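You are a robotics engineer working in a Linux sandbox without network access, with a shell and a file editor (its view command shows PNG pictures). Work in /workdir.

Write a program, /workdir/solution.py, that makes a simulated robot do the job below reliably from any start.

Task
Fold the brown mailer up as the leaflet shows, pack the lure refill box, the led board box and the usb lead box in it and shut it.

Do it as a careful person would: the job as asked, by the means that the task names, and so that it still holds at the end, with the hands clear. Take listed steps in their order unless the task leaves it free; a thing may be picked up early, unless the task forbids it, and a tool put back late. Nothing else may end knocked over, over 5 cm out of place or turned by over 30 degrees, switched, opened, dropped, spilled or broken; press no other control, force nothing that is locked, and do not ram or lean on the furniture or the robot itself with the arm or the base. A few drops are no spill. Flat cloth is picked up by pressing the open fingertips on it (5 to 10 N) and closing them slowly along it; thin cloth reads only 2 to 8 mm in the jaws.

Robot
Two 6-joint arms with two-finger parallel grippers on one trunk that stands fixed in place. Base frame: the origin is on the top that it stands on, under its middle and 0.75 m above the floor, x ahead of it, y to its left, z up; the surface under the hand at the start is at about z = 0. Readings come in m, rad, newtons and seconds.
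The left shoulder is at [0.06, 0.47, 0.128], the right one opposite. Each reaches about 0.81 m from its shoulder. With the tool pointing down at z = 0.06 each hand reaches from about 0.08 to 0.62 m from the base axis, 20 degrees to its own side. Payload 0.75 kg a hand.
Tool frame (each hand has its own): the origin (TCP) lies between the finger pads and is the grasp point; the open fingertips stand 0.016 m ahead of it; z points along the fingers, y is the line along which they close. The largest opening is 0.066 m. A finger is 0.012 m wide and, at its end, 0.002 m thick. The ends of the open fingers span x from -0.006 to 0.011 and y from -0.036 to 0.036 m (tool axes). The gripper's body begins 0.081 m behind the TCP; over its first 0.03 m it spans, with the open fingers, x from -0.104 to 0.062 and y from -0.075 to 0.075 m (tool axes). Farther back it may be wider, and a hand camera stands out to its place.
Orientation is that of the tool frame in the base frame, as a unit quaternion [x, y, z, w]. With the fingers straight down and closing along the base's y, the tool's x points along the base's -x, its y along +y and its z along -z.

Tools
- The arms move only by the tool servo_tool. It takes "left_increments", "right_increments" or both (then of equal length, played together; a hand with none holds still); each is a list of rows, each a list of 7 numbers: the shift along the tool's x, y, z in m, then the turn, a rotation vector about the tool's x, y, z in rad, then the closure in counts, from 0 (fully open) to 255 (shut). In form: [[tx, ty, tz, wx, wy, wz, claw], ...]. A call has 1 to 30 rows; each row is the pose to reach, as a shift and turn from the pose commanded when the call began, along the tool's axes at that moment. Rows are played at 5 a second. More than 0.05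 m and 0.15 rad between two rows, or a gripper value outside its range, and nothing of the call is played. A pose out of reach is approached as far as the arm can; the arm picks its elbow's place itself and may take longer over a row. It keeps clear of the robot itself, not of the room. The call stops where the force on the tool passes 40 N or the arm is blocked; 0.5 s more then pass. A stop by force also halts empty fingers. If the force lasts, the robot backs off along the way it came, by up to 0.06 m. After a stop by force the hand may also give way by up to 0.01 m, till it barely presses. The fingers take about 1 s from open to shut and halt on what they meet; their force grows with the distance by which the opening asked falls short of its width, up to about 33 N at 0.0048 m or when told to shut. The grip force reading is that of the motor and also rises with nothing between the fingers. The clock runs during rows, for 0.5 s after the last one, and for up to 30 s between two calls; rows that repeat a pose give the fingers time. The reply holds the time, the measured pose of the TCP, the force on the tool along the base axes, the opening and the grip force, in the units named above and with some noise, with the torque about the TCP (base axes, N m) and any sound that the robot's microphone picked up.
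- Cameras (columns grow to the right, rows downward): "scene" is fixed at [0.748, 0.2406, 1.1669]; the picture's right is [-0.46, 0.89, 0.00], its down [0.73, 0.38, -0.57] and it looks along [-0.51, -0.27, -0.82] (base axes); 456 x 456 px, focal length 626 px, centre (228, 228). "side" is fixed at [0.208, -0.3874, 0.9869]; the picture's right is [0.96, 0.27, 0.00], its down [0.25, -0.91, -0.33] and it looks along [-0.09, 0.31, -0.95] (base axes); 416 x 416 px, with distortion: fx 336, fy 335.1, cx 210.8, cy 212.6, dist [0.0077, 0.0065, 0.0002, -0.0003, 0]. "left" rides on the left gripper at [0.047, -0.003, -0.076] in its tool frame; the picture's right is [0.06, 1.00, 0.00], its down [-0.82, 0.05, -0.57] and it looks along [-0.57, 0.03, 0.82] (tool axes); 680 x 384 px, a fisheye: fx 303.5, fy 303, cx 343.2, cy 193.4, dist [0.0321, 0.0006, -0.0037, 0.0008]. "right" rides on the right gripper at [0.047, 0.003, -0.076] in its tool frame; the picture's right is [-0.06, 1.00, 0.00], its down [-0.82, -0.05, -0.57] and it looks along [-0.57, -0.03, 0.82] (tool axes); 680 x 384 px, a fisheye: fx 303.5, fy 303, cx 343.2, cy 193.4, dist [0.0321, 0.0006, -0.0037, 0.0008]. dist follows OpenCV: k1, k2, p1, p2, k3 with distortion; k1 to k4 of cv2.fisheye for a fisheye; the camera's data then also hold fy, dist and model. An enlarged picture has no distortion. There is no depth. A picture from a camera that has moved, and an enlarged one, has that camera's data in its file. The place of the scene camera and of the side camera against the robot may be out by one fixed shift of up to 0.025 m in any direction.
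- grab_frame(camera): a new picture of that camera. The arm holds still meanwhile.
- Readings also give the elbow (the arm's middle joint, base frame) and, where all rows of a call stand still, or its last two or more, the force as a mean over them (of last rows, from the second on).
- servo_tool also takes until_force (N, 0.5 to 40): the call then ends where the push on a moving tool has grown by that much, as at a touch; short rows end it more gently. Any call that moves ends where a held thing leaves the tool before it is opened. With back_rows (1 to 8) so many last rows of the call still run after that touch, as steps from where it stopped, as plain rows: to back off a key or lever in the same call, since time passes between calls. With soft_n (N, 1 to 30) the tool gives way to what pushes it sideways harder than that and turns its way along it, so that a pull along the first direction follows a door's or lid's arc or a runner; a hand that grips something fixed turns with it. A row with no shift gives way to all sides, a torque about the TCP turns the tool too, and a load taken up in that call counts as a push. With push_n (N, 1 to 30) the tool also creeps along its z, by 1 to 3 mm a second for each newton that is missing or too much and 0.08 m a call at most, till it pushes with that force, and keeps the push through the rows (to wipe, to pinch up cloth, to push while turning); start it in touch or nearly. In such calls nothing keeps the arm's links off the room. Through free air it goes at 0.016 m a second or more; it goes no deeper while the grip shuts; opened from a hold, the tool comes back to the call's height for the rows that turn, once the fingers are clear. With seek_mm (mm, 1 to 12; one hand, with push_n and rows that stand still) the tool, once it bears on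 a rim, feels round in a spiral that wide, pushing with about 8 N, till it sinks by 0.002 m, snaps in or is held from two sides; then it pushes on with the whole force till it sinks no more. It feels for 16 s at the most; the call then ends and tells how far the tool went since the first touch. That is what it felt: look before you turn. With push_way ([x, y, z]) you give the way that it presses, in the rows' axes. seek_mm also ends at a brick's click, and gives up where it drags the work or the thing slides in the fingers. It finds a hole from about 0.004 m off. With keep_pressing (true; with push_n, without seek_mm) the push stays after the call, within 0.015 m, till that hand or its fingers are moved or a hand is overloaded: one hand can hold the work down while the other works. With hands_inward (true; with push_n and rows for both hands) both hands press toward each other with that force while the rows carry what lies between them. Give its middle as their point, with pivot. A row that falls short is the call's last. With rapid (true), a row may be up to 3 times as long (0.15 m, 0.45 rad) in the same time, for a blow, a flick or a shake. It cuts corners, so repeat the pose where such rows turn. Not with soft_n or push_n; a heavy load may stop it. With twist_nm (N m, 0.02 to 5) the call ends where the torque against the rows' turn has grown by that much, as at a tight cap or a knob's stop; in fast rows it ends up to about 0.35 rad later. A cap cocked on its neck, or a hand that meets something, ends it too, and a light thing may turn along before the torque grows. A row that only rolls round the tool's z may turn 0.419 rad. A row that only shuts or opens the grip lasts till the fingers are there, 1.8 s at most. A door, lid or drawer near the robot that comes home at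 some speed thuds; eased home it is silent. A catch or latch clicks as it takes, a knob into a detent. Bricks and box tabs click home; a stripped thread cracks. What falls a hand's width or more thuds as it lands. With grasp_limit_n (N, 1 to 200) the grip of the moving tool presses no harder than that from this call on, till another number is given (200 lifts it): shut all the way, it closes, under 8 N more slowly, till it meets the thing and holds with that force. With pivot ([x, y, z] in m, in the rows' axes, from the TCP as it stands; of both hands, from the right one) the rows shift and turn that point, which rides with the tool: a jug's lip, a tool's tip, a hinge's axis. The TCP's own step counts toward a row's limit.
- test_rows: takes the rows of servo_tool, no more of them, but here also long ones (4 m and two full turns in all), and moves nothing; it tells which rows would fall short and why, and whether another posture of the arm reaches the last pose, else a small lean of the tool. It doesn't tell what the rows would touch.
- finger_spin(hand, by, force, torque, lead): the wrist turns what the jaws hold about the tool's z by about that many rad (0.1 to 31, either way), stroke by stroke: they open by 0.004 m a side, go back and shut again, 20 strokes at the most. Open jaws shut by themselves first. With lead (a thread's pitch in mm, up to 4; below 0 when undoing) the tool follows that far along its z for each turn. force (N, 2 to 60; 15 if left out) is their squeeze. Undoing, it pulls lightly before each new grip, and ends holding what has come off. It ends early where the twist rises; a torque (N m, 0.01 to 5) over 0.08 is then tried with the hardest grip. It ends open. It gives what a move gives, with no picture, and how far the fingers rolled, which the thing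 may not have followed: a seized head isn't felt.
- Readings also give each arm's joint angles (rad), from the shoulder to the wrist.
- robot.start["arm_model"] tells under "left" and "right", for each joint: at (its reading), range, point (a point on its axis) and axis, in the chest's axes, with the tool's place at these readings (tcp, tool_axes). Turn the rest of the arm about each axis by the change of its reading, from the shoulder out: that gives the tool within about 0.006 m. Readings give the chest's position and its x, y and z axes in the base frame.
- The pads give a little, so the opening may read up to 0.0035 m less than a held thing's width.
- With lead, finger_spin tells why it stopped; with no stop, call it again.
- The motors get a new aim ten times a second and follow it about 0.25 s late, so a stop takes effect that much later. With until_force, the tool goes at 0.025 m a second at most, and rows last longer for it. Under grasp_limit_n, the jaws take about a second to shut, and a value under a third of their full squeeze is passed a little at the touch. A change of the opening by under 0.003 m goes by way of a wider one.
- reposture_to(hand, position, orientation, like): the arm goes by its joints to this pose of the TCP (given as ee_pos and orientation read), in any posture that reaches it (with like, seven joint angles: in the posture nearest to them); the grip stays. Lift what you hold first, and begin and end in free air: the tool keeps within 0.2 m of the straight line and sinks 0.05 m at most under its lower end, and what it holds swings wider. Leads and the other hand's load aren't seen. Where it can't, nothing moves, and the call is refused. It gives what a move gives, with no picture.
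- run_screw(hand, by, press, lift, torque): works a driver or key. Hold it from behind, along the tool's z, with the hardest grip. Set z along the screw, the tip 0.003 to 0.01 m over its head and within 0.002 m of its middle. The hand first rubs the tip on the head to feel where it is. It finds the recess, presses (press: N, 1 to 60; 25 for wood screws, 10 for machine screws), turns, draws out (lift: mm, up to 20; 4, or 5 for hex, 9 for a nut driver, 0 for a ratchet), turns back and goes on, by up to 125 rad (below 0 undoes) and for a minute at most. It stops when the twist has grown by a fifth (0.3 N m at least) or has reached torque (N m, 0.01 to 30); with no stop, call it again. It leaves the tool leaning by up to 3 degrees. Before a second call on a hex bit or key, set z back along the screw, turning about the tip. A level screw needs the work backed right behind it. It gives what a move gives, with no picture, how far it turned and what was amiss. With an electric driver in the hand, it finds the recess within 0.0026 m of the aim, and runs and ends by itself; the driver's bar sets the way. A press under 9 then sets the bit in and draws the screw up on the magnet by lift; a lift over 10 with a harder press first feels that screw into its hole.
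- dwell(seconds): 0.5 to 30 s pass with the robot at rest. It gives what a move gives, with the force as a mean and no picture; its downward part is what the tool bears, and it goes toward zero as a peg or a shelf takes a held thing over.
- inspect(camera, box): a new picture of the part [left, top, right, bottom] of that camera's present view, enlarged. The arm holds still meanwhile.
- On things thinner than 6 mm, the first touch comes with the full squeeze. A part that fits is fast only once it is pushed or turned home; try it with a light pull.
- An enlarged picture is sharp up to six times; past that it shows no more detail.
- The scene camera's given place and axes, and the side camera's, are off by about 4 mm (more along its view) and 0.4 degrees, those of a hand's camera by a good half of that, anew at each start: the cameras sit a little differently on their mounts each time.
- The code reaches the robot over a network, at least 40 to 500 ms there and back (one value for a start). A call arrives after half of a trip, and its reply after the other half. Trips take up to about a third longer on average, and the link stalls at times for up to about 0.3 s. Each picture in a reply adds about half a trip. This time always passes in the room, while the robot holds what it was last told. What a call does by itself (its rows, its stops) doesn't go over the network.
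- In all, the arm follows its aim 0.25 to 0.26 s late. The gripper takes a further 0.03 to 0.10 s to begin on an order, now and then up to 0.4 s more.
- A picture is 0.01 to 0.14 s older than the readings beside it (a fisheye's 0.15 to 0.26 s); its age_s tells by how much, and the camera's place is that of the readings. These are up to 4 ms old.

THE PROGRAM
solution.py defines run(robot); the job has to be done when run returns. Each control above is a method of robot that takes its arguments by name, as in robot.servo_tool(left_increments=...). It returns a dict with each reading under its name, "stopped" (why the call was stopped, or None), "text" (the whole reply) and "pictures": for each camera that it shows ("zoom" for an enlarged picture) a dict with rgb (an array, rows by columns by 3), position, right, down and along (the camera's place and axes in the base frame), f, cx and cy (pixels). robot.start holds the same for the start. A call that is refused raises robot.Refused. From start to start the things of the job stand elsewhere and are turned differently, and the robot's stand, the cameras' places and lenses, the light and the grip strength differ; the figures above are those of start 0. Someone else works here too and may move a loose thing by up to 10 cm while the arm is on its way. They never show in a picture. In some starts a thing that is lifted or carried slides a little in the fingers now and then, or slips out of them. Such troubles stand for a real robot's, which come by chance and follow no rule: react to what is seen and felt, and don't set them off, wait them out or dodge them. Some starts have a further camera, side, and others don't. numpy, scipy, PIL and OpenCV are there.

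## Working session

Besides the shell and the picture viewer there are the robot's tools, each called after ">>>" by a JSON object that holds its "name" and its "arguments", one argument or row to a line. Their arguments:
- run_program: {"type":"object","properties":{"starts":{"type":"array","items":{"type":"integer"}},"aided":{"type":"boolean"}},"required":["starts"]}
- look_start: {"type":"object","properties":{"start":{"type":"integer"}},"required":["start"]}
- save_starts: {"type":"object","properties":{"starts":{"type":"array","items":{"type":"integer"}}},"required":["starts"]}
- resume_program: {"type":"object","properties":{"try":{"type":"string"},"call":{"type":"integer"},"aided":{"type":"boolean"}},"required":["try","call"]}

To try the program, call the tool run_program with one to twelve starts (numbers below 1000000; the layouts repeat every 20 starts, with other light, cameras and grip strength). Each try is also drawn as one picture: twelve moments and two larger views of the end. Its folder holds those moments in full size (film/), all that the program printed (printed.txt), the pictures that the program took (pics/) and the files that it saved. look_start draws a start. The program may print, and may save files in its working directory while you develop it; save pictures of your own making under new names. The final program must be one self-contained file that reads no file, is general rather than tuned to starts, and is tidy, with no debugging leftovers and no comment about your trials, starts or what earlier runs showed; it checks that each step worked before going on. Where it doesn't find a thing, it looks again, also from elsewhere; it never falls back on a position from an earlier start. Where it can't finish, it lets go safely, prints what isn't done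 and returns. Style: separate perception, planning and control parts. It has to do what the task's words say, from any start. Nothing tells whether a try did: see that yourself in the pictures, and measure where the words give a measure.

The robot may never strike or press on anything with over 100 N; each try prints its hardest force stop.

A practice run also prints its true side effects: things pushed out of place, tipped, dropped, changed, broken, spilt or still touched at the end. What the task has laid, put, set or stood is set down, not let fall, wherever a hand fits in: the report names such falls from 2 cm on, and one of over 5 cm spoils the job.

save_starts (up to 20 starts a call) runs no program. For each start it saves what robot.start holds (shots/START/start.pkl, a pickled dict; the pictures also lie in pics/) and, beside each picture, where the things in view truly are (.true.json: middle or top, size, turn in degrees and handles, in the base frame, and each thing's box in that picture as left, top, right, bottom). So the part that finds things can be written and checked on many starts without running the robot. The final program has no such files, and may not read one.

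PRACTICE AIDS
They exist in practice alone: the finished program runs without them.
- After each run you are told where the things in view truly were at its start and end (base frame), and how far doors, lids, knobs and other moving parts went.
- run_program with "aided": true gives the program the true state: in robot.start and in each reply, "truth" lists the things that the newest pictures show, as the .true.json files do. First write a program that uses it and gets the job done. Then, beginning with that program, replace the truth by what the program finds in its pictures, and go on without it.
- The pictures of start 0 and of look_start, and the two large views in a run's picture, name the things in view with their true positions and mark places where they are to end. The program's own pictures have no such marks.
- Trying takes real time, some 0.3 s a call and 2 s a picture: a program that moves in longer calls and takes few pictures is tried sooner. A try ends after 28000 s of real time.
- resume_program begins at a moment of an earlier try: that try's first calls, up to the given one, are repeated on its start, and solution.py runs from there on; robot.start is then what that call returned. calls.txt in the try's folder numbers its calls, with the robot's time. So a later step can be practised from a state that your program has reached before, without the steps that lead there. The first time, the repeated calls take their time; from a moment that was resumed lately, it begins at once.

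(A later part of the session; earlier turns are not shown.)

```bash
cd /workdir; cat > lib.py <<'E'
import numpy as np, cv2, pickle, os, json
from scipy.spatial.transform import Rotation as Ro
np.set_printoptions(precision=4,suppress=True,linewidth=200)
D=np.radians
def unit(v): v=np.array(v,float); return v/np.linalg.norm(v)
def rot(axis,ang): return Ro.from_rotvec(unit(axis)*ang).as_matrix()
def rv(R): return Ro.from_matrix(R).as_rotvec()
def frame(z,y=None,x=None):
    z=unit(z)
    if y is not None:
        y=np.array(y,float); y=unit(y-z*(y@z)); x=np.cross(y,z)
    else:
        x=np.array(x,float); x=unit(x-z*(x@z)); y=np.cross(z,x)
    return np.column_stack([x,y,z])
class Bot:
    def __init__(s,robot,cmd=None):
        s.r=robot; s.last=robot.start; s.n=0
        s.cmd={}; s.claw={}
        for h in('left','right'):
            s.cmd[h]=s.pose(h); s.claw[h]=float(np.clip(255*(1-s.last[h+'_opening']/0.066),0,255))
            if s.claw[h]<5: s.claw[h]=0
            if s.claw[h]>235: s.claw[h]=255
        s.truth={}
        s.upd(robot.start)
        if cmd: s.cmd,s.claw=pickle.load(open(cmd,'rb'))
    def save(s): pickle.dump((s.cmd,s.claw),open(f'cmd_{s.n}.pkl','wb'))
    def upd(s,r):
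        for t in r.get('truth',[]): s.truth[t['name'].replace('brown mailer ','')]=t
        if 'time' in r: s.last=r
        return r
    def call(s,name,**k):
        s.n+=1
        r=s.upd(getattr(s.r,name)(**k)); return r
    def pose(s,h):
        return np.array(s.last[h+'_ee_pos']),Ro.from_quat(s.last[h+'_orientation']).as_matrix()
    def go(s,left=None,right=None,step=0.03,astep=0.12,hold=0,**kw):
        """each: list of (p,R,claw) waypoints (None keeps); both lists equal length"""
        W={h:w for h,w in(('left',left),('right',right)) if w is not None}
        W={h:(w if isinstance(w,list) else [w]) for h,w in W.items()}
        cur={h:(*s.cmd[h],s.claw[h]) for h in W}; rows={h:[] for h in W}
        for i in range(max(len(w) for w in W.values())):
            nx={}
            for h in W:
                w=W[h][min(i,len(W[h])-1)]
                nx[h]=tuple(c if v is None else v for c,v in zip(cur[h],w))
            n=max(max(np.linalg.norm(nx[h][0]-cur[h][0])/step,np.linalg.norm(rv(cur[h][1].T@nx[h][1]))/astep) for h in W)
            n=max(1,int(np.ceil(n-1e-6)))
            for h in W:
                w=rv(cur[h][1].T@nx[h][1])
                for k in range(1,n+1):
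                    a=k/n
                    rows[h].append((cur[h][0]*(1-a)+a*np.array(nx[h][0]),cur[h][1]@Ro.from_rotvec(w*a).as_matrix(),cur[h][2]*(1-a)+a*nx[h][2]))
            cur=nx
        for h in W: rows[h]+=[rows[h][-1]]*hold
        N=len(next(iter(rows.values())))
        for i in range(0,N,30):
            a={}
            for h in W:
                p0,R0=s.cmd[h]
                a[h+'_increments']=[[*map(float,R0.T@(p-p0)),*map(float,rv(R0.T@R)),float(c)] for p,R,c in rows[h][i:i+30]]
            r=s.call('servo_tool',**a,**kw)
            for h in W:
                p,R,c=rows[h][i:i+30][-1]; s.cmd[h]=(p,R); s.claw[h]=c
            if r['stopped']:
                print('STOP',r['stopped'])
                for h in W: s.cmd[h]=s.pose(h)
                break
        ex=[l for l in r['text'].split('\n') if not l.startswith(('time','left_','right_','chest','left joints','right joints'))]
        if ex: print('   TEXT',ex)
        s.save()
        return r
    def repost(s,h,p,R,**kw):
        r=s.call('reposture_to',hand=h,position=list(map(float,p)),orientation=list(map(float,Ro.from_matrix(R).as_quat())),**kw)
        s.cmd[h]=(np.array(p),R); s.save(); return r
    def show(s,h,tag=''):
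        p,R=s.pose(h); c,C=s.cmd[h]
        print(f'[{s.n}] {tag} {h} t={s.last["time"]} p',np.round(p*1000,1),'err',np.round((p-c)*1000,1),'rerr',np.round(np.degrees(rv(R@C.T)),1),'F',s.last.get(h+'_mean force',s.last[h+'_force']),'op',s.last[h+'_opening'])
    def pic(s,cam,name=None):
        p=s.call('grab_frame',camera=cam)['pictures'][cam]
        if name: s.keep(p,name)
        return p
    def keep(s,p,name):
        cv2.imwrite(name+'.png',p['rgb'][:,:,::-1]); pickle.dump((p,{k:v for k,v in s.last.items() if k!='pictures'},dict(s.truth)),open(name+'.pkl','wb'))
    def zoom(s,cam,P,half,name=None):
        c=s.cams[cam]; d=np.array(P)-c['position']; z=d@c['along']
        u=c['cx']+c['f']*(d@c['right'])/z; v=c['cy']+c['f']*(d@c['down'])/z; w=half*c['f']/z
        n=c['size']; u=np.clip(u,w,n-w); v=np.clip(v,w,n-w)
        p=s.call('inspect',camera=cam,box=[int(u-w),int(v-w),int(u+w),int(v+w)])['pictures']['zoom']
        if name: s.keep(p,name)
        return p
    def loadcams(s,start):
        st=pickle.load(open(f'/workdir/shots/{start}/start.pkl','rb'))
        s.cams={k:dict(v,size=v['rgb'].shape[0]) for k,v in st['pictures'].items() if k in('scene','side')}
    def angles(s):
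        return ' '.join(f"{''.join(w[0] for w in n.split()).upper()}={t['now']:.0f}" for n,t in s.truth.items() if 'now' in t and abs(t['now'])>0.5)+' | '+str([s.truth['brown mailer'][k] for k in('centre','yaw','tilt')])
def project(c,P):
    d=np.atleast_2d(P)-c['position']; X=np.column_stack([d@c['right'],d@c['down'],d@c['along']])
    if c.get('model')=='fisheye':
        r=np.hypot(X[:,0],X[:,1]); t=np.arctan2(r,X[:,2]); k=c['dist']
        s=t*(1+k[0]*t**2+k[1]*t**4+k[2]*t**6+k[3]*t**8)/np.maximum(r,1e-9)
    else:
        s=1/X[:,2]
        if 'dist' in c:
            r2=(X[:,0]**2+X[:,1]**2)*s*s; s=s*(1+c['dist'][0]*r2+c['dist'][1]*r2*r2)
    return np.column_stack([c['cx']+c['f']*X[:,0]*s,c['cy']+c.get('fy',c['f'])*X[:,1]*s])
def sheet(files,out,n=3,size=None):
    ims=[cv2.imread(f) if isinstance(f,str) else f for f in files]
    H=size or max(i.shape[0] for i in ims)
    ims=[cv2.resize(i,(int(i.shape[1]*H/i.shape[0]),H),interpolation=cv2.INTER_CUBIC) for i in ims]
    for i,f in zip(ims,files):
        if isinstance(f,str): cv2.putText(i,os.path.basename(f)[:-4],(4,18),0,0.6,(0,0,255),2)
    rows=[np.hstack(ims[i:i+n]) for i in range(0,len(ims),n)]
    W=max(r.shape[1] for r in rows)
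    cv2.imwrite(out,np.vstack([np.pad(r,((0,0),(0,W-r.shape[1]),(0,0))) for r in rows]))
E
cat > solution.py <<'E'
import sys; sys.path.insert(0,'/workdir')
from lib import *
def run(robot):
    b=Bot(robot); b.loadcams(9)
    c=b.cams['side']
    P=np.array([0.25,-0.15,0.35])
    ray=unit(P-c['position'])
    for nm,R in (('a',frame(z=np.cross([1,0,0],ray),x=ray)),('b',frame(z=np.cross([1,0,0],ray),y=ray)),('c',frame(z=np.cross([1,0,0],ray),x=-ray))):
        try:
            b.repost('right',P,R)
        except robot.Refused as e:
            print(e); continue
        b.show('right')
        b.zoom('side',P-R[:,2]*0.03,0.065,nm+'1')
        b.zoom('side',P-R[:,2]*0.10,0.16,nm+'2')
        b.go(right=(None,None,255),hold=3)
        b.zoom('side',P-R[:,2]*0.03,0.065,nm+'3')
        b.go(right=(None,None,0),hold=3)
E
```

```text
(no output)
```

>>> {"name": "run_program", "arguments": {
  "starts": [9],
  "aided": true
}}

```text
start 9: the program ran to its end; ended at 27 s after 18 calls; force stops 0; side effects: none; picture: runs/004_start9/film.png
truly, at the start (base frame, m): brown mailer middle [0.167, 0.085, 0.002], turned -85.0 degrees; lure refill box middle [0.265, -0.399, 0.02], turned 10.0 degrees; brown mailer inside top [0.171, 0.085, 0.003], turned -85.0 degrees; led board box middle [0.244, -0.313, 0.02], turned 14.0 degrees; usb lead box middle [0.223, -0.228, 0.021], turned 17.0 degrees; spares board middle [0.244, -0.313, 0.006], turned 14.0 degrees; brown mailer left lid wing middle [0.333, 0.204, 0.002], turned to 0.0 degrees (shut 90.0, open 0.0); brown mailer left back ear middle [0.244, 0.207, 0.002], turned to 0.0 degrees (shut 90.0, open 0.0); brown mailer left inner wall middle [0.151, 0.278, 0.002], turned to 0.0 degrees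 (shut 90.0, open 0.0); brown mailer left wall top middle [0.154, 0.244, 0.002], turned to 0.0 degrees (shut 90.0, open 0.0); brown mailer left outer wall middle [0.157, 0.209, 0.002], turned to -0.0 degrees (shut 90.0, open 0.0); brown mailer tuck flap middle [0.424, 0.106, 0.002], turned to -0.0 degrees (shut 90.0, open 0.0); brown mailer lid middle [0.341, 0.099, 0.002], turned to -0.0 degrees (shut 90.0, open 0.0); mailer leaflet middle [0.585, 0.086, 0.133], turned -96.0 degrees; brown mailer right inner wall middle [0.183, -0.109, 0.002], turned to 0.0 degrees (shut 90.0, open 0.0)
truly, at the end (base frame, m): brown mailer middle [0.167, 0.085, 0.002], turned -85.0 degrees; lure refill box middle [0.265, -0.399, 0.02], turned 10.0 degrees; brown mailer inside top [0.171, 0.085, 0.003], turned -85.0 degrees; led board box middle [0.244, -0.313, 0.02], turned 14.0 degrees; usb lead box middle [0.223, -0.228, 0.021], turned 17.0 degrees; brown mailer right inner wall middle [0.183, -0.109, 0.002], turned to 0.0 degrees (shut 90.0, open 0.0); brown mailer right wall top middle [0.181, -0.075, 0.002], turned to 0.0 degrees (shut 90.0, open 0.0); brown mailer left lid wing middle [0.333, 0.204, 0.002], turned to 0.0 degrees (shut 90.0, open 0.0); brown mailer right outer wall middle [0.178, -0.04, 0.002], turned to -0.0 degrees (shut 90.0, open 0.0); brown mailer right back ear middle [0.263, -0.023, 0.002], turned to 0.0 degrees (shut 90.0, open 0.0); spares board middle [0.244, -0.313, 0.006], turned 14.0 degrees; brown mailer left back ear middle [0.244, 0.207, 0.002], turned to 0.0 degrees (shut 90.0, open 0.0); brown mailer right lid wing middle [0.35, -0.006, 0.002], turned to 0.0 degrees (shut 90.0, open 0.0); brown mailer right front ear middle [0.091, -0.037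, 0.002], turned to -0.0 degrees (shut 90.0, open 0.0); brown mailer left inner wall middle [0.151, 0.278, 0.002], turned to 0.0 degrees (shut 90.0, open 0.0); brown mailer left wall top middle [0.154, 0.244, 0.002], turned to 0.0 degrees (shut 90.0, open 0.0)
truly, parts that move: brown mailer left lid wing turns from 90 (shut) to 0 (open) degrees: 0 at the start, 0 to 0 on the way, 0 at the end; brown mailer left back ear turns from 90 (shut) to 0 (open) degrees: 0 at the start, 0 to 0 on the way, 0 at the end; brown mailer left inner wall turns from 90 (shut) to 0 (open) degrees: 0 at the start, 0 to 0 on the way, 0 at the end; brown mailer left wall top turns from 90 (shut) to 0 (open) degrees: 0 at the start, 0 to 0 on the way, 0 at the end; brown mailer left outer wall turns from 90 (shut) to 0 (open) degrees: -0 at the start, -0 to -0 on the way, -0 at the end; brown mailer tuck flap turns from 90 (shut) to 0 (open) degrees: -0 at the start, -0 to -0 on the way, -0 at the end; brown mailer lid turns from 90 (shut) to 0 (open) degrees: -0 at the start, -0 to -0 on the way, -0 at the end; brown mailer right inner wall turns from 90 (shut) to 0 (open) degrees: 0 at the start, 0 to 0 on the way, 0 at the end
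[1]  right t=3.0 p [ 254.6 -147.1  340.3] err [ 4.6  2.9 -9.7] rerr [-1.2  1.3  0.4] F [4.6, 1.8, 0.5] op 0.0661
[7]  right t=12.9 p [ 253.7 -147.7  340.3] err [ 3.7  2.3 -9.7] rerr [-1.2  0.6 -0.1] F [1.7, 1.2, -0.1] op 0.0658
[13]  right t=20.9 p [ 252.6 -148.1  340.7] err [ 2.6  1.9 -9.3] rerr [-1.   1.6  0.3] F [0.3, 0.2, -0.8] op 0.0658
```

```bash
cd /workdir; python3 - <<'E'
from lib import *
d='runs/004_start9/'
sheet([d+f'{a}{i}.png' for a in 'abc' for i in (1,2,3)],'my/g.png',3,560)
for a in 'ab':
  for i in (1,2):
    p,l,t=pickle.load(open(d+f'{a}{i}.pkl','rb'))
    P=np.array(l['right_ee_pos']);print(a,i,'px/mm at 560',p['f']/((P-p['position'])@p['along'])/1000*560/416,project(p,P)*560/416)
E
```

```text
a 1 px/mm at 560 4.229182114714851 [[176.1065 205.7293]]
a 2 px/mm at 560 1.6975130400516485 [[137.561  177.1874]]
b 1 px/mm at 560 4.231147996157855 [[176.1419 209.9953]]
b 2 px/mm at 560 1.698302107368727 [[137.5752 178.8997]]
```

View /workdir/my/g.png

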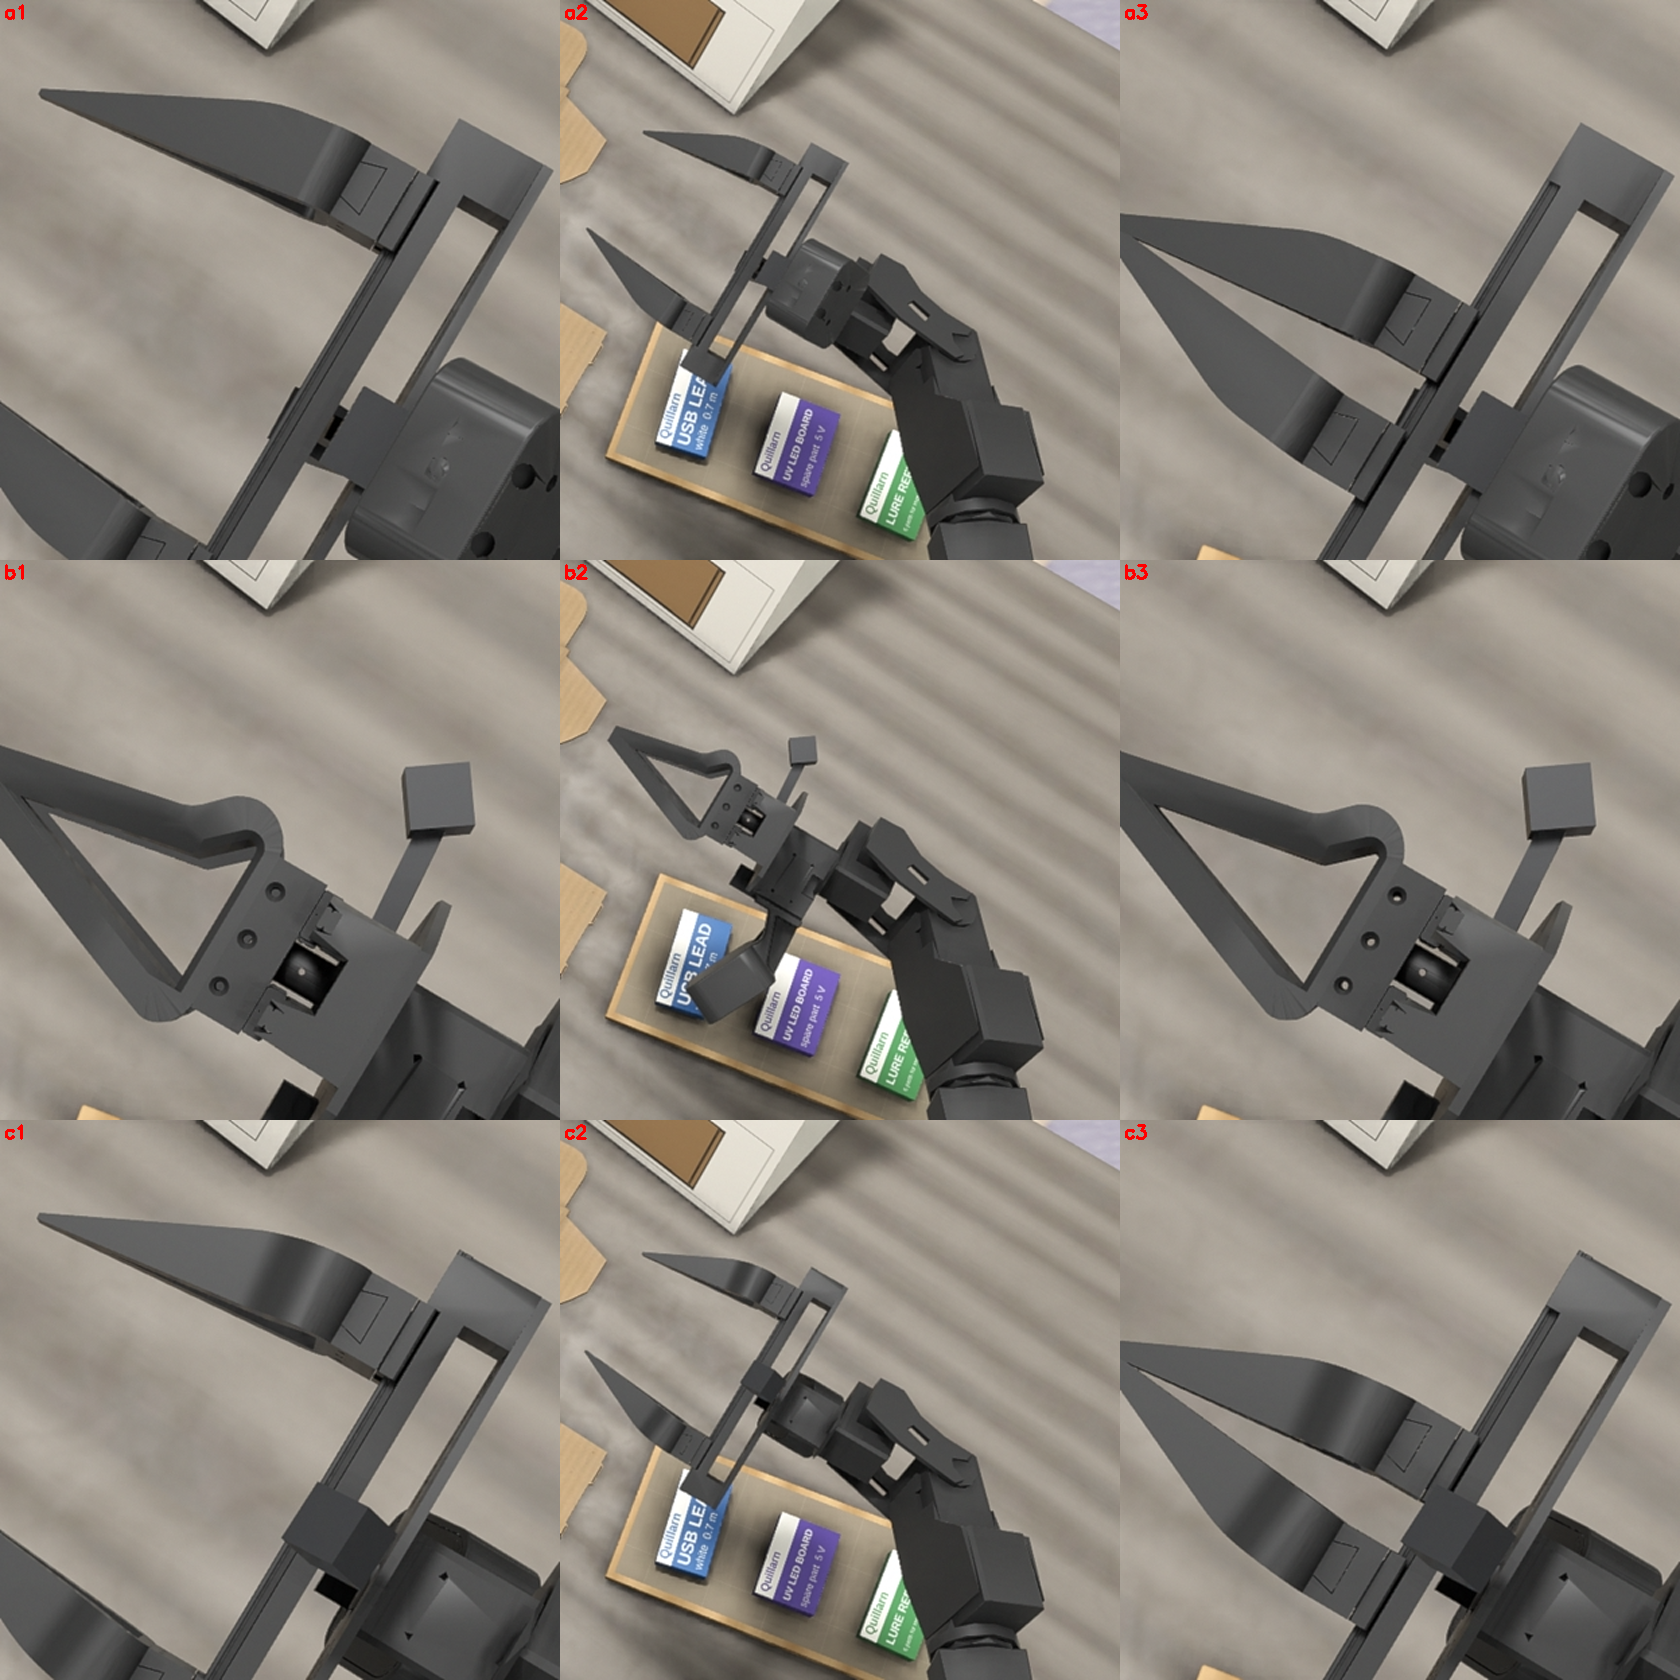

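```bash
cd /workdir; cat >> lib.py <<'E'
class MF:
    def __init__(s,c,yaw):
        s.c=np.array([c[0],c[1],0.]); s.R=rot([0,0,1],D(yaw))
    def p(s,x,y,z): return s.c+s.R@np.array([x,y,z])/1000
    def v(s,x,y,z): return s.R@np.array([x,y,z],float)
    def inv(s,p): return s.R.T@(np.array(p)-s.c)*1000
def mframe(b): t=b.truth['brown mailer']; return MF(t['centre'],t['yaw'])
def tipoff(side,op): return np.array([0.0025,side*op/2,0.016])
def settle(b,h,p,R,n=2):
    for i in range(n):
        q,Q=b.pose(h); c,C=b.cmd[h]
        b.go(**{h:(c+(p-q),R@Q.T@C,None)},hold=1)
E
cat > solution.py <<'E'
import sys; sys.path.insert(0,'/workdir')
from lib import *
def run(robot):
    b=Bot(robot); b.loadcams(9); M=mframe(b)
    Rr=frame(z=[0,0,-1],y=M.v(0,1,0)); 
    if Rr[1,0]>0: Rr=frame(z=[0,0,-1],y=M.v(0,-1,0))
    t=D(45)
    Rl=frame(z=M.v(np.sin(t),0,-np.cos(t)),y=M.v(np.cos(t),0,np.sin(t)))
    if Rl[0,0]>0: Rl=Rl@rot([0,0,1],np.pi)
    sd=1 if Rl[2,1]<0 else -1
    off=Rl@tipoff(sd,0.066)
    b.go(right=[(M.p(100,0,200),Rr,255),(M.p(0,0,50),Rr,255)],left=[(M.p(-240,0,150)-off,Rl,0),(M.p(-240,0,30)-off,Rl,0)])
    b.show('left');b.show('right')
    for z in (40,30,25,20,15,10,5):
        b.go(right=(M.p(0,0,z),Rr,255),hold=2); b.show('right',z)
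    for z in (20,15,10,5,0,-5,-10):
        b.go(left=(M.p(-240,0,z)-off,Rl,0),hold=2); b.show('left',z)
        p,R=b.pose('left'); print('    tip',M.inv(p+R@tipoff(sd,.066)))
    b.zoom('scene',M.p(-200,0,0),0.1,'a0')
    b.pic('left','l0')
    for x in (-230,-220,-210,-200,-190):
        b.go(left=(M.p(x,0,-10)-off,Rl,0),hold=2); b.show('left',x)
        p,R=b.pose('left'); print('    tip',M.inv(p+R@tipoff(sd,.066)),b.angles())
    b.zoom('scene',M.p(-200,0,0),0.1,'a1')
    b.pic('left','l1')
    for z in (-5,0,5,10,20,30):
        b.go(left=(M.p(x,0,z)-off,Rl,0),hold=2); b.show('left',z)
        p,R=b.pose('left'); print('    tip',M.inv(p+R@tipoff(sd,.066)),b.angles())
    b.zoom('scene',M.p(-200,0,0),0.1,'a2')
    b.pic('left','l2')
E
```

```text
(no output)
```

>>> {"name": "run_program", "arguments": {
  "starts": [9],
  "aided": true
}}

```text
start 9: the program ran to its end; ended at 37 s after 32 calls; force stops 0; side effects: mailer is still touched; picture: runs/005_start9/film.png
truly, at the start (base frame, m): brown mailer middle [0.167, 0.085, 0.002], turned -85.0 degrees; lure refill box middle [0.265, -0.399, 0.02], turned 10.0 degrees; brown mailer inside top [0.171, 0.085, 0.003], turned -85.0 degrees; led board box middle [0.244, -0.313, 0.02], turned 14.0 degrees; usb lead box middle [0.223, -0.228, 0.021], turned 17.0 degrees; spares board middle [0.244, -0.313, 0.006], turned 14.0 degrees; brown mailer left lid wing middle [0.333, 0.204, 0.002], turned to 0.0 degrees (shut 90.0, open 0.0); brown mailer left back ear middle [0.244, 0.207, 0.002], turned to 0.0 degrees (shut 90.0, open 0.0); brown mailer left inner wall middle [0.151, 0.278, 0.002], turned to 0.0 degrees (shut 90.0, open 0.0); brown mailer left wall top middle [0.154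, 0.244, 0.002], turned to 0.0 degrees (shut 90.0, open 0.0); brown mailer left outer wall middle [0.157, 0.209, 0.002], turned to -0.0 degrees (shut 90.0, open 0.0); brown mailer tuck flap middle [0.424, 0.106, 0.002], turned to -0.0 degrees (shut 90.0, open 0.0); brown mailer lid middle [0.341, 0.099, 0.002], turned to -0.0 degrees (shut 90.0, open 0.0); mailer leaflet middle [0.585, 0.086, 0.133], turned -96.0 degrees; brown mailer right inner wall middle [0.183, -0.109, 0.002], turned to 0.0 degrees (shut 90.0, open 0.0)
truly, at the end (base frame, m): brown mailer middle [0.167, 0.085, 0.002], turned -85.0 degrees; lure refill box middle [0.265, -0.399, 0.02], turned 10.0 degrees; brown mailer inside top [0.171, 0.085, 0.003], turned -85.0 degrees; led board box middle [0.244, -0.313, 0.02], turned 14.0 degrees; usb lead box middle [0.223, -0.228, 0.021], turned 17.0 degrees; brown mailer back wall middle [0.255, 0.092, 0.002], turned to 0.0 degrees (shut 90.0, open 0.0); brown mailer front wall middle [0.08, 0.078, 0.002], turned to 0.0 degrees (shut 90.0, open 0.0); brown mailer right outer wall middle [0.178, -0.04, 0.002], turned to 0.0 degrees (shut 90.0, open 0.0); brown mailer right back ear middle [0.263, -0.023, 0.002], turned to 0.0 degrees (shut 90.0, open 0.0); brown mailer left inner wall middle [0.151, 0.278, 0.002], turned to -0.0 degrees (shut 90.0, open 0.0); brown mailer left wall top middle [0.154, 0.244, 0.002], turned to -0.0 degrees (shut 90.0, open 0.0); brown mailer right front ear middle [0.091, -0.037, 0.002], turned to 0.0 degrees (shut 90.0, open 0.0); brown mailer left outer wall middle [0.157, 0.209, 0.002], turned to 0.0 degrees (shut 90.0, open 0.0); brown mailer right wall top middle [0.181, -0.074, 0.002], turned to -0.0 degrees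 (shut 90.0, open 0.0); brown mailer left back ear middle [0.244, 0.207, 0.002], turned to 0.0 degrees (shut 90.0, open 0.0); brown mailer left front ear middle [0.072, 0.192, 0.002], turned to 0.0 degrees (shut 90.0, open 0.0)
truly, parts that move: brown mailer left lid wing turns from 90 (shut) to 0 (open) degrees: 0 at the start, 0 to 0 on the way, 0 at the end; brown mailer left back ear turns from 90 (shut) to 0 (open) degrees: 0 at the start, 0 to 0 on the way, 0 at the end; brown mailer left inner wall turns from 90 (shut) to 0 (open) degrees: 0 at the start, 0 to 0 on the way, -0 at the end; brown mailer left wall top turns from 90 (shut) to 0 (open) degrees: 0 at the start, 0 to 0 on the way, -0 at the end; brown mailer left outer wall turns from 90 (shut) to 0 (open) degrees: -0 at the start, -0 to -0 on the way, 0 at the end; brown mailer tuck flap turns from 90 (shut) to 0 (open) degrees: -0 at the start, -0 to -0 on the way, -0 at the end; brown mailer lid turns from 90 (shut) to 0 (open) degrees: -0 at the start, -0 to -0 on the way, -0 at the end; brown mailer right inner wall turns from 90 (shut) to 0 (open) degrees: 0 at the start, 0 to 0 on the way, 0 at the end
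0.0659
    tip [-241.1095    2.0427   62.9823]
   TEXT ["left hand out of reach, approached as far as the arm can: row 1 (row 1: the arm would meet the robot's body; short by 0.005 m and 0.0 rad)"]
[15] -10 left t=20.4 p [150.7 313.3  97.5] err [ 1.1  1.  72.9] rerr [ 0.5 -1.3 -0.2] F [-1.3, 0.9, 0.8] op 0.0659
    tip [-241.1095    2.0427   62.8823]
[18] -230 left t=22.6 p [149.2 305.2  96.3] err [-1.3  2.8 71.7] rerr [ 0.6 -1.  -0.2] F [-3.35, 2.79, 0.21] op 0.0659
    tip [-233.2457   -0.3678   61.7193]  | [[0.167, 0.085, 0.002], -85.0, 0]
[19] -220 left t=23.9 p [149.7 295.2  94.4] err [-1.7  2.8 69.8] rerr [ 0.6 -0.9 -0.4] F [-3.79, 2.89, -0.4] op 0.0659
    tip [-223.2475   -0.7469   59.8222]  | [[0.167, 0.085, 0.002], -85.0, 0]
[20] -210 left t=25.2 p [150.2 285.5  94.6] err [-2.   3.1 70. ] rerr [ 0.7 -0.9 -0.3] F [-3.12, 3.33, -0.38] op 0.0659
    tip [-213.602    -1.1406   60.0465]  | [[0.167, 0.085, 0.002], -85.0, 0]
[21] -200 left t=26.5 p [151.8 275.3  94.7] err [-1.3  2.8 70.1] rerr [ 0.7 -0.9 -0.4] F [-2.54, 3.39, -0.15] op 0.0659
    tip [-203.3041   -0.3866   60.1449]  | [[0.167, 0.085, 0.002], -85.0, 0]
[22] -190 left t=27.9 p [152.2 265.4  93.7] err [-1.8  2.9 69.1] rerr [ 0.7 -0.9 -0.3] F [-2.21, 3.46, -0.34] op 0.0659
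    tip [-193.4041   -0.9      59.1465]  | [[0.167, 0.085, 0.002], -85.0, 0]
[25] -5 left t=29.8 p [153.1 264.9  95.9] err [-0.9  2.4 66.3] rerr [ 1.2 -0.3  0.2] F [0.34, -0.89, -3.32] op 0.0659
    tip [-193.1297   -0.4921   61.4836]  | [[0.167, 0.085, 0.002], -85.0, 0]
[26] 0 left t=31.1 p [152.8 264.8 100.2] err [-1.2  2.3 65.6] rerr [ 1.2 -0.2  0.1] F [0.59, -1.29, -3.4] op 0.0659
    tip [-193.0641   -0.8047   65.7869]  | [[0.167, 0.085, 0.002], -85.0, 0]
[27] 5 left t=32.4 p [153.1 264.8 104.7] err [-0.9  2.3 65.1] rerr [ 1.  -0.1  0. ] F [-0.07, -2.29, -3.64] op 0.0659
    tip [-192.9529   -0.5645   70.2596]  | [[0.167, 0.085, 0.002], -85.0, 0]
[28] 10 left t=33.7 p [153.  265.2 109.9] err [-1.   2.7 65.3] rerr [1.  0.  0.3] F [0.76, -1.21, -3.24] op 0.0659
    tip [-193.3494   -0.7768   75.4662]  | [[0.167, 0.085, 0.002], -85.0, 0]
[29] 20 left t=35.0 p [153.9 264.7 121.2] err [-0.1  2.2 66.6] rerr [ 1.  -0.1  0.1] F [0.73, -0.9, -2.92] op 0.0659
    tip [-192.7801    0.1745   86.7618]  | [[0.167, 0.085, 0.002], -85.0, 0]
[30] 30 left t=36.4 p [153.7 264.7 131.2] err [-0.3  2.2 66.6] rerr [ 1.  -0.1  0.1] F [0.64, -1.11, -3.37] op 0.0659
    tip [-192.7975   -0.0247   96.7618]  | [[0.167, 0.085, 0.002], -85.0, 0]
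```

```bash
cd /workdir; head -24 runs/005_start9/printed.txt | cut -c1-330; python3 - <<'E'
from lib import *
d='runs/005_start9/'
import glob
sheet([d+'a0.png',d+'l0.png',sorted(glob.glob(d+'film/*'))[-3]],'my/g.png',3,420)
print(sorted(glob.glob(d+'film/*')))
E
```

```text
   TEXT ["left hand out of reach, approached as far as the arm can: row 20 (row 20: the arm would meet the robot's body; short by 0.015 m and 0.0 rad)"]
[1]  left t=4.7 p [151.8 313.2  99.6] err [ 2.2  0.9 35. ] rerr [ 0.5 -1.7 -0.2] F [-2.3, -0.5, 2.0] op 0.0659
[1]  right t=4.7 p [170.5  65.4  66.9] err [  3.5 -19.6  16.9] rerr [-1.  -0.5 -0.1] F [-1.3, -8.4, -0.6] op 0.0003
[2] 40 right t=6.0 p [170.9  69.6  59.9] err [  3.9 -15.4  19.9] rerr [-0.5 -0.7 -0.1] F [-0.81, -2.74, 1.03] op 0.0003
[3] 30 right t=7.5 p [171.1  71.5  52.9] err [  4.1 -13.5  22.9] rerr [-0.  -0.7  0.1] F [0.29, 1.31, 1.86] op 0.0003
[4] 25 right t=8.8 p [171.1  71.2  47.8] err [  4.1 -13.8  22.8] rerr [-0.  -0.7  0.1] F [0.13, 1.28, 1.69] op 0.0003
[5] 20 right t=10.2 p [171.   70.8  42.3] err [  4.  -14.2  22.3] rerr [-0.  -0.7  0.1] F [0.21, 1.08, 1.83] op 0.0003
[6] 15 right t=11.5 p [171.   71.4  37.4] err [  4.  -13.6  22.4] rerr [-0.  -0.7  0.1] F [0.18, 1.16, 1.88] op 0.0003
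[7] 10 right t=12.8 p [170.6  69.7  31.5] err [  3.6 -15.3  21.5] rerr [-0.2 -0.6  0.1] F [0.13, 0.59, 1.87] op 0.0003
[8] 5 right t=14.1 p [170.9  70.2  26. ] err [  3.9 -14.8  21. ] rerr [-0.  -0.7  0.3] F [0.42, 1.17, 1.86] op 0.0003
   TEXT ["left hand out of reach, approached as far as the arm can: row 1 (row 1: the arm would meet the robot's body; short by 0.01 m and 0.0 rad)"]
[9] 20 left t=15.0 p [150.9 313.4  98. ] err [ 1.3  1.1 43.4] rerr [ 0.5 -1.5 -0.3] F [-2.3, 2.2, 2.7] op 0.0659
    tip [-241.1897    2.3542   63.3769]
   TEXT ["left hand out of reach, approached as far as the arm can: row 1 (row 1: the arm would meet the robot's body; short by 0.005 m and 0.0 rad)"]
[10] 15 left t=15.9 p [150.8 313.4  98. ] err [ 1.2  1.1 48.4] rerr [ 0.5 -1.5 -0.3] F [-1.5, 0.9, 1.1] op 0.0659
    tip [-241.1985    2.2546   63.3769]
   TEXT ["left hand out of reach, approached as far as the arm can: row 1 (row 1: the arm would meet the robot's body; short by 0.005 m and 0.0 rad)"]
[11] 10 left t=16.8 p [150.8 313.3  97.7] err [ 1.2  1.  53.1] rerr [ 0.5 -1.4 -0.3] F [-1.7, 1.4, 2.2] op 0.0659
    tip [-241.1033    2.1913   63.0809]
   TEXT ["left hand out of reach, approached as far as the arm can: row 1 (row 1: the arm would meet the robot's body; short by 0.005 m and 0.0 rad)"]
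[12] 5 left t=17.7 p [150.8 313.3  97.7] err [ 1.2  1.  58.1] rerr [ 0.5 -1.4 -0.3] F [-2.2, 1.7, 1.4] op 0.0659
    tip [-241.1033    2.1913   63.0809]
   TEXT ["left hand out of reach, approached as far as the arm can: row 1 (row 1: the arm would meet the robot's body; short by 0.005 m and 0.0 rad)"]
[13] 0 left t=18.6 p [150.7 313.3  97.6] err [ 1.1  1.  63. ] rerr [ 0.5 -1.3 -0.2] F [-1.6, 0.9, 1.5] op 0.0659
['runs/005_start9/film/00_0s.png', 'runs/005_start9/film/01_6s.png', 'runs/005_start9/film/02_6s.png', 'runs/005_start9/film/03_12s.png', 'runs/005_start9/film/04_17s.png', 'runs/005_start9/film/05_17s.png', 'runs/005_start9/film/06_23s.png', 'runs/005_start9/film/07_23s.png', 'runs/005_start9/film/08_28s.png', 'runs/005_start9/film/09_34s.png', 'runs/005_start9/film/10_34s.png', 'runs/005_start9/film/11_37s.png']
```

View /workdir/my/g.png

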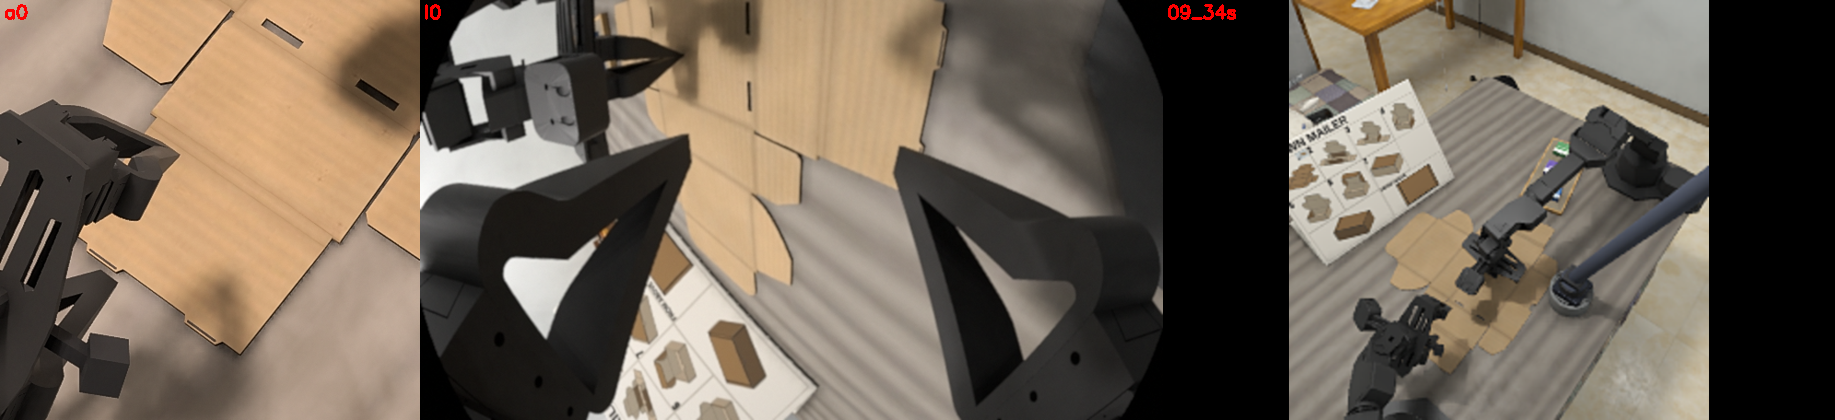

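```bash
cd /workdir; cat >> lib.py <<'E'
SH={'left':np.array([0.06,0.47,0.128]),'right':np.array([0.06,-0.47,0.128])}
def ik(h,p,R,flip=False):
    w=p-0.1997*R[:,2]-SH[h]
    q1=np.arctan2(w[1],w[0]); r=np.hypot(w[0],w[1]); d=np.hypot(r,w[2])
    a,bb=0.3059,0.3
    if d>a+bb: return None
    e=np.arccos((d*d-a*a-bb*bb)/(2*a*bb)); u=np.arctan2(r,w[2])-np.arctan2(bb*np.sin(e),a+bb*np.cos(e))
    q2=u-0.1974; q4=e+0.1974
    F=rot([0,0,1],q1)@rot([0,1,0],q2+q4)
    Q=F.T@R
    q6=np.arccos(np.clip(Q[2,2],-1,1)); q5=np.arctan2(Q[1,2],Q[0,2]); q7=np.arctan2(Q[2,1],-Q[2,0])
    if flip: q6=-q6; q5=(q5+2*np.pi)%(2*np.pi)-np.pi; q7=(q7+2*np.pi)%(2*np.pi)-np.pi
    s=1 if h=='right' else -1
    return np.array([s*q1,q2,0,q4,s*q5,q6,s*q7])
E
python3 - <<'E'
import re
s=open('/workdir/lib.py').read()
s=s.replace("""            if r['stopped']:
                print""","""            if r['stopped'] or 'out of reach' in r['text']:
                print""")
open('/workdir/lib.py','w').write(s)
from lib import *
st=pickle.load(open('shots/3/start.pkl','rb'))
for h in SH: print(ik(h,np.array(st[h+'_ee_pos']),Ro.from_quat(st[h+'_orientation']).as_matrix()),st[h+'_joint angles'])
E
cat > solution.py <<'E'
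import sys; sys.path.insert(0,'/workdir')
from lib import *
def run(robot):
    b=Bot(robot); b.loadcams(8); M=mframe(b)
    Rr=frame(z=[0,0,-1],x=M.v(1,0,0)); 
    t=D(30)
    Rl=frame(z=M.v(np.sin(t),0,-np.cos(t)),y=M.v(np.cos(t),0,np.sin(t)))
    if Rl[0,0]>0: Rl=Rl@rot([0,0,1],np.pi)
    sd=1 if Rl[2,1]<0 else -1
    off=Rl@tipoff(sd,0.066)
    print(ik('left',M.p(-240,0,30)-off,Rl),ik('right',M.p(0,0,30),Rr))
    b.go(right=[(M.p(100,0,200),Rr,255),(M.p(30,0,50),Rr,255)],left=[(M.p(-240,0,150)-off,Rl,0),(M.p(-240,0,30)-off,Rl,0)])
    b.show('left');b.show('right')
    for z in (30,20,15,10,5,0):
        b.go(right=(M.p(30,0,z),Rr,255),hold=2); b.show('right',z)
    def tip():
        p,R=b.pose('left'); print('    tip',M.inv(p+R@tipoff(sd,.066)).round(1),b.angles())
    for z in (20,10,5,0,-5,-10):
        b.go(left=(M.p(-240,0,z)-off,Rl,0),hold=2); b.show('left',z); tip()
    b.zoom('scene',M.p(-200,0,0),0.1,'a0')
    b.pic('left','l0')
    for x in (-230,-220,-210,-200,-190):
        b.go(left=(M.p(x,0,-10)-off,Rl,0),hold=2); b.show('left',x); tip()
    b.zoom('scene',M.p(-200,0,0),0.1,'a1')
    b.pic('left','l1')
    for z in (-5,0,5,10,20,30):
        b.go(left=(M.p(x,0,z)-off,Rl,0),hold=2); b.show('left',z); tip()
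    b.zoom('scene',M.p(-200,0,0),0.1,'a2')
    b.pic('left','l2')
E
```

```text
[1.0805 0.5386 0.     0.6558 0.0025 1.9598 1.0794] [1.08, 0.539, 0.0, 0.654, 0.002, 1.96, 1.079]
[ 0.6474 -0.1124  0.      1.4478  0.0029  1.8167  0.6461] [0.648, -0.112, 0.0, 1.445, 0.003, 1.817, 0.646]
```

>>> {"name": "run_program", "arguments": {
  "starts": [8],
  "aided": true
}}

```text
start 8: the program ran to its end; ended at 40 s after 30 calls; force stops 1, the hardest at 40 N; side effects: mailer is still touched; picture: runs/006_start8/film.png
truly, at the start (base frame, m): brown mailer middle [0.206, -0.016, 0.002], turned -109.0 degrees; lure refill box middle [0.133, -0.321, 0.02], turned -94.0 degrees; brown mailer inside top [0.21, -0.018, 0.003], turned -109.0 degrees; led board box middle [0.221, -0.322, 0.02], turned -91.0 degrees; usb lead box middle [0.309, -0.322, 0.021], turned -87.0 degrees; spares board middle [0.221, -0.322, 0.006], turned -91.0 degrees; brown mailer right lid wing middle [0.338, -0.172, 0.002], turned to 0.0 degrees (shut 90.0, open 0.0); brown mailer right back ear middle [0.251, -0.153, 0.002], turned to 0.0 degrees (shut 90.0, open 0.0); brown mailer right inner wall middle [0.143, -0.2, 0.002], turned to 0.0 degrees (shut 90.0, open 0.0); brown mailer left inner wall middle [0.269, 0.167, 0.002], turned to 0.0 degrees (shut 90.0, open 0.0); brown mailer right wall top middle [0.154, -0.168, 0.002], turned to 0.0 degrees (shut 90.0, open 0.0); brown mailer right outer wall middle [0.166, -0.135, 0.002], turned to -0.0 degrees (shut 90.0, open 0.0); brown mailer left wall top middle [0.258, 0.135, 0.002], turned to 0.0 degrees (shut 90.0, open 0.0); brown mailer lid middle [0.371, -0.073, 0.002], turned to -0.0 degrees (shut 90.0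, open 0.0); brown mailer tuck flap middle [0.449, -0.099, 0.002], turned to -0.0 degrees (shut 90.0, open 0.0); brown mailer back wall middle [0.29, -0.045, 0.002], turned to -0.0 degrees (shut 90.0, open 0.0)
truly, at the end (base frame, m): brown mailer middle [0.196, -0.047, 0.002], turned -108.0 degrees; lure refill box middle [0.132, -0.341, 0.02], turned -90.0 degrees; brown mailer inside top [0.2, -0.048, 0.003], turned -108.0 degrees; led board box middle [0.219, -0.337, 0.02], turned -86.0 degrees; usb lead box middle [0.306, -0.331, 0.021], turned -82.0 degrees; brown mailer left inner wall middle [0.256, 0.138, 0.002], turned to 0.2 degrees (shut 90.0, open 0.0); brown mailer left wall top middle [0.245, 0.105, 0.002], turned to 0.2 degrees (shut 90.0, open 0.0); brown mailer back wall middle [0.28, -0.074, 0.002], turned to 0.0 degrees (shut 90.0, open 0.0); brown mailer left outer wall middle [0.235, 0.072, 0.002], turned to 0.0 degrees (shut 90.0, open 0.0); brown mailer front wall middle [0.113, -0.02, 0.002], turned to 0.1 degrees (shut 90.0, open 0.0); brown mailer left back ear middle [0.314, 0.036, 0.002], turned to 0.2 degrees (shut 90.0, open 0.0); brown mailer right outer wall middle [0.158, -0.166, 0.002], turned to 0.0 degrees (shut 90.0, open 0.0); brown mailer left front ear middle [0.149, 0.089, 0.002], turned to 0.0 degrees (shut 90.0, open 0.0); brown mailer right back ear middle [0.243, -0.183, 0.002], turned to 0.0 degrees (shut 90.0, open 0.0); brown mailer right front ear middle [0.078, -0.129, 0.002], turned to 0.0 degrees (shut 90.0, open 0.0); brown mailer lid middle [0.362, -0.1, 0.002], turned to -0.0 degrees (shut 90.0, open 0.0)
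truly, parts that move: brown mailer right lid wing turns from 90 (shut) to 0 (open) degrees: 0 at the start, 0 to 0 on the way, 0 at the end; brown mailer right back ear turns from 90 (shut) to 0 (open) degrees: 0 at the start, 0 to 0 on the way, 0 at the end; brown mailer right inner wall turns from 90 (shut) to 0 (open) degrees: 0 at the start, 0 to 0 on the way, 0 at the end; brown mailer left inner wall turns from 90 (shut) to 0 (open) degrees: 0 at the start, 0 to 0.2 on the way, 0.2 at the end; brown mailer right wall top turns from 90 (shut) to 0 (open) degrees: 0 at the start, 0 to 0 on the way, 0 at the end; brown mailer right outer wall turns from 90 (shut) to 0 (open) degrees: -0 at the start, -0 to 0.2 on the way, 0 at the end; brown mailer left wall top turns from 90 (shut) to 0 (open) degrees: 0 at the start, 0 to 0.2 on the way, 0.2 at the end; brown mailer lid turns from 90 (shut) to 0 (open) degrees: -0 at the start, -0 to -0 on the way, -0 at the end
t=23.8 p [276.7 184.3  27. ] err [0.2 3.1 6.6] rerr [ 0.2 -0.8 -0.3] F [-2.23, 2.2, 1.05] op 0.066
    tip [-233.3   -0.4   -3.2]  | [[0.207, -0.014, 0.002], -109.0, 0]
   TEXT ['stops so far: 1, the hardest at 40 N']
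[17] -220 left t=25.2 p [275.5 176.3  26. ] err [2.2 4.6 5.6] rerr [ 0.5 -1.  -0.1] F [-1.15, 6.64, 2.06] op 0.066
    tip [-225.4    1.1   -4.1]  | [[0.206, -0.018, 0.002], -108.0, 0]
   TEXT ['stops so far: 1, the hardest at 40 N']
[18] -210 left t=26.6 p [272.2 167.1  26. ] err [2.2 4.8 5.6] rerr [ 0.5 -0.8 -0.1] F [-1.54, 5.71, 1.47] op 0.066
    tip [-215.6    0.8   -4.1]  | [[0.203, -0.028, 0.002], -108.0, 0]
   TEXT ['stops so far: 1, the hardest at 40 N']
[19] -200 left t=28.0 p [271.  158.1  26. ] err [4.2 5.3 5.6] rerr [ 0.5 -1.   0.1] F [-0.89, 8.23, 3.23] op 0.066
    tip [-206.8    2.7   -4.1]  | [[0.201, -0.036, 0.002], -108.0, 0]
   TEXT ['stops so far: 1, the hardest at 40 N']
[20] -190 left t=29.5 p [268.  148.6  25.9] err [4.5 5.2 5.5] rerr [ 0.3 -1.2  0. ] F [-0.3, 7.89, 4.05] op 0.066
    tip [-196.8    3.1   -4.2]  | [[0.198, -0.046, 0.002], -108.0, 0]
   TEXT ['stops so far: 1, the hardest at 40 N']
[23] -5 left t=32.1 p [266.6 147.7  26.1] err [3.1 4.3 0.7] rerr [ 0.8 -0.6  0.2] F [-0.79, 4.45, -0.79] op 0.066
    tip [-195.6    1.6   -3.9]  | [[0.197, -0.047, 0.002], -108.0, 0]
   TEXT ['stops so far: 1, the hardest at 40 N']
[24] 0 left t=33.6 p [265.  148.   26.3] err [ 1.5  4.6 -4.1] rerr [ 1.5 -0.1  0.3] F [0.05, 2.67, -1.89] op 0.066
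    tip [-195.6   -0.4   -3.5]  | [[0.196, -0.047, 0.002], -108.0, 0]
   TEXT ['stops so far: 1, the hardest at 40 N']
[25] 5 left t=35.0 p [264.3 148.4  27.2] err [ 0.8  5.  -8.2] rerr [1.8 0.3 0.1] F [0.6, 1.78, -3.17] op 0.066
    tip [-195.8   -1.4   -2.5]  | [[0.196, -0.047, 0.002], -108.0, 0]
   TEXT ['stops so far: 1, the hardest at 40 N']
[26] 10 left t=36.5 p [263.6 147.4  33.3] err [ 0.1  4.  -7.1] rerr [1.5 0.3 0.2] F [0.41, 0.06, -3.55] op 0.066
    tip [-194.5   -1.8    3.5]  | [[0.196, -0.047, 0.002], -108.0, 0]
   TEXT ['stops so far: 1, the hardest at 40 N']
[27] 20 left t=37.9 p [263.8 147.   43.6] err [ 0.3  3.6 -6.8] rerr [1.5 0.3 0.2] F [-0.09, -0.48, -3.26] op 0.066
    tip [-194.2   -1.4   13.8]  | [[0.196, -0.047, 0.002], -108.0, 0]
   TEXT ['stops so far: 1, the hardest at 40 N']
[28] 30 left t=39.3 p [263.4 147.4  53.8] err [-0.1  4.  -6.6] rerr [1.5 0.3 0.2] F [0.42, -0.13, -3.23] op 0.066
    tip [-194.5   -1.9   24. ]  | [[0.196, -0.047, 0.002], -108.0, 0]
```

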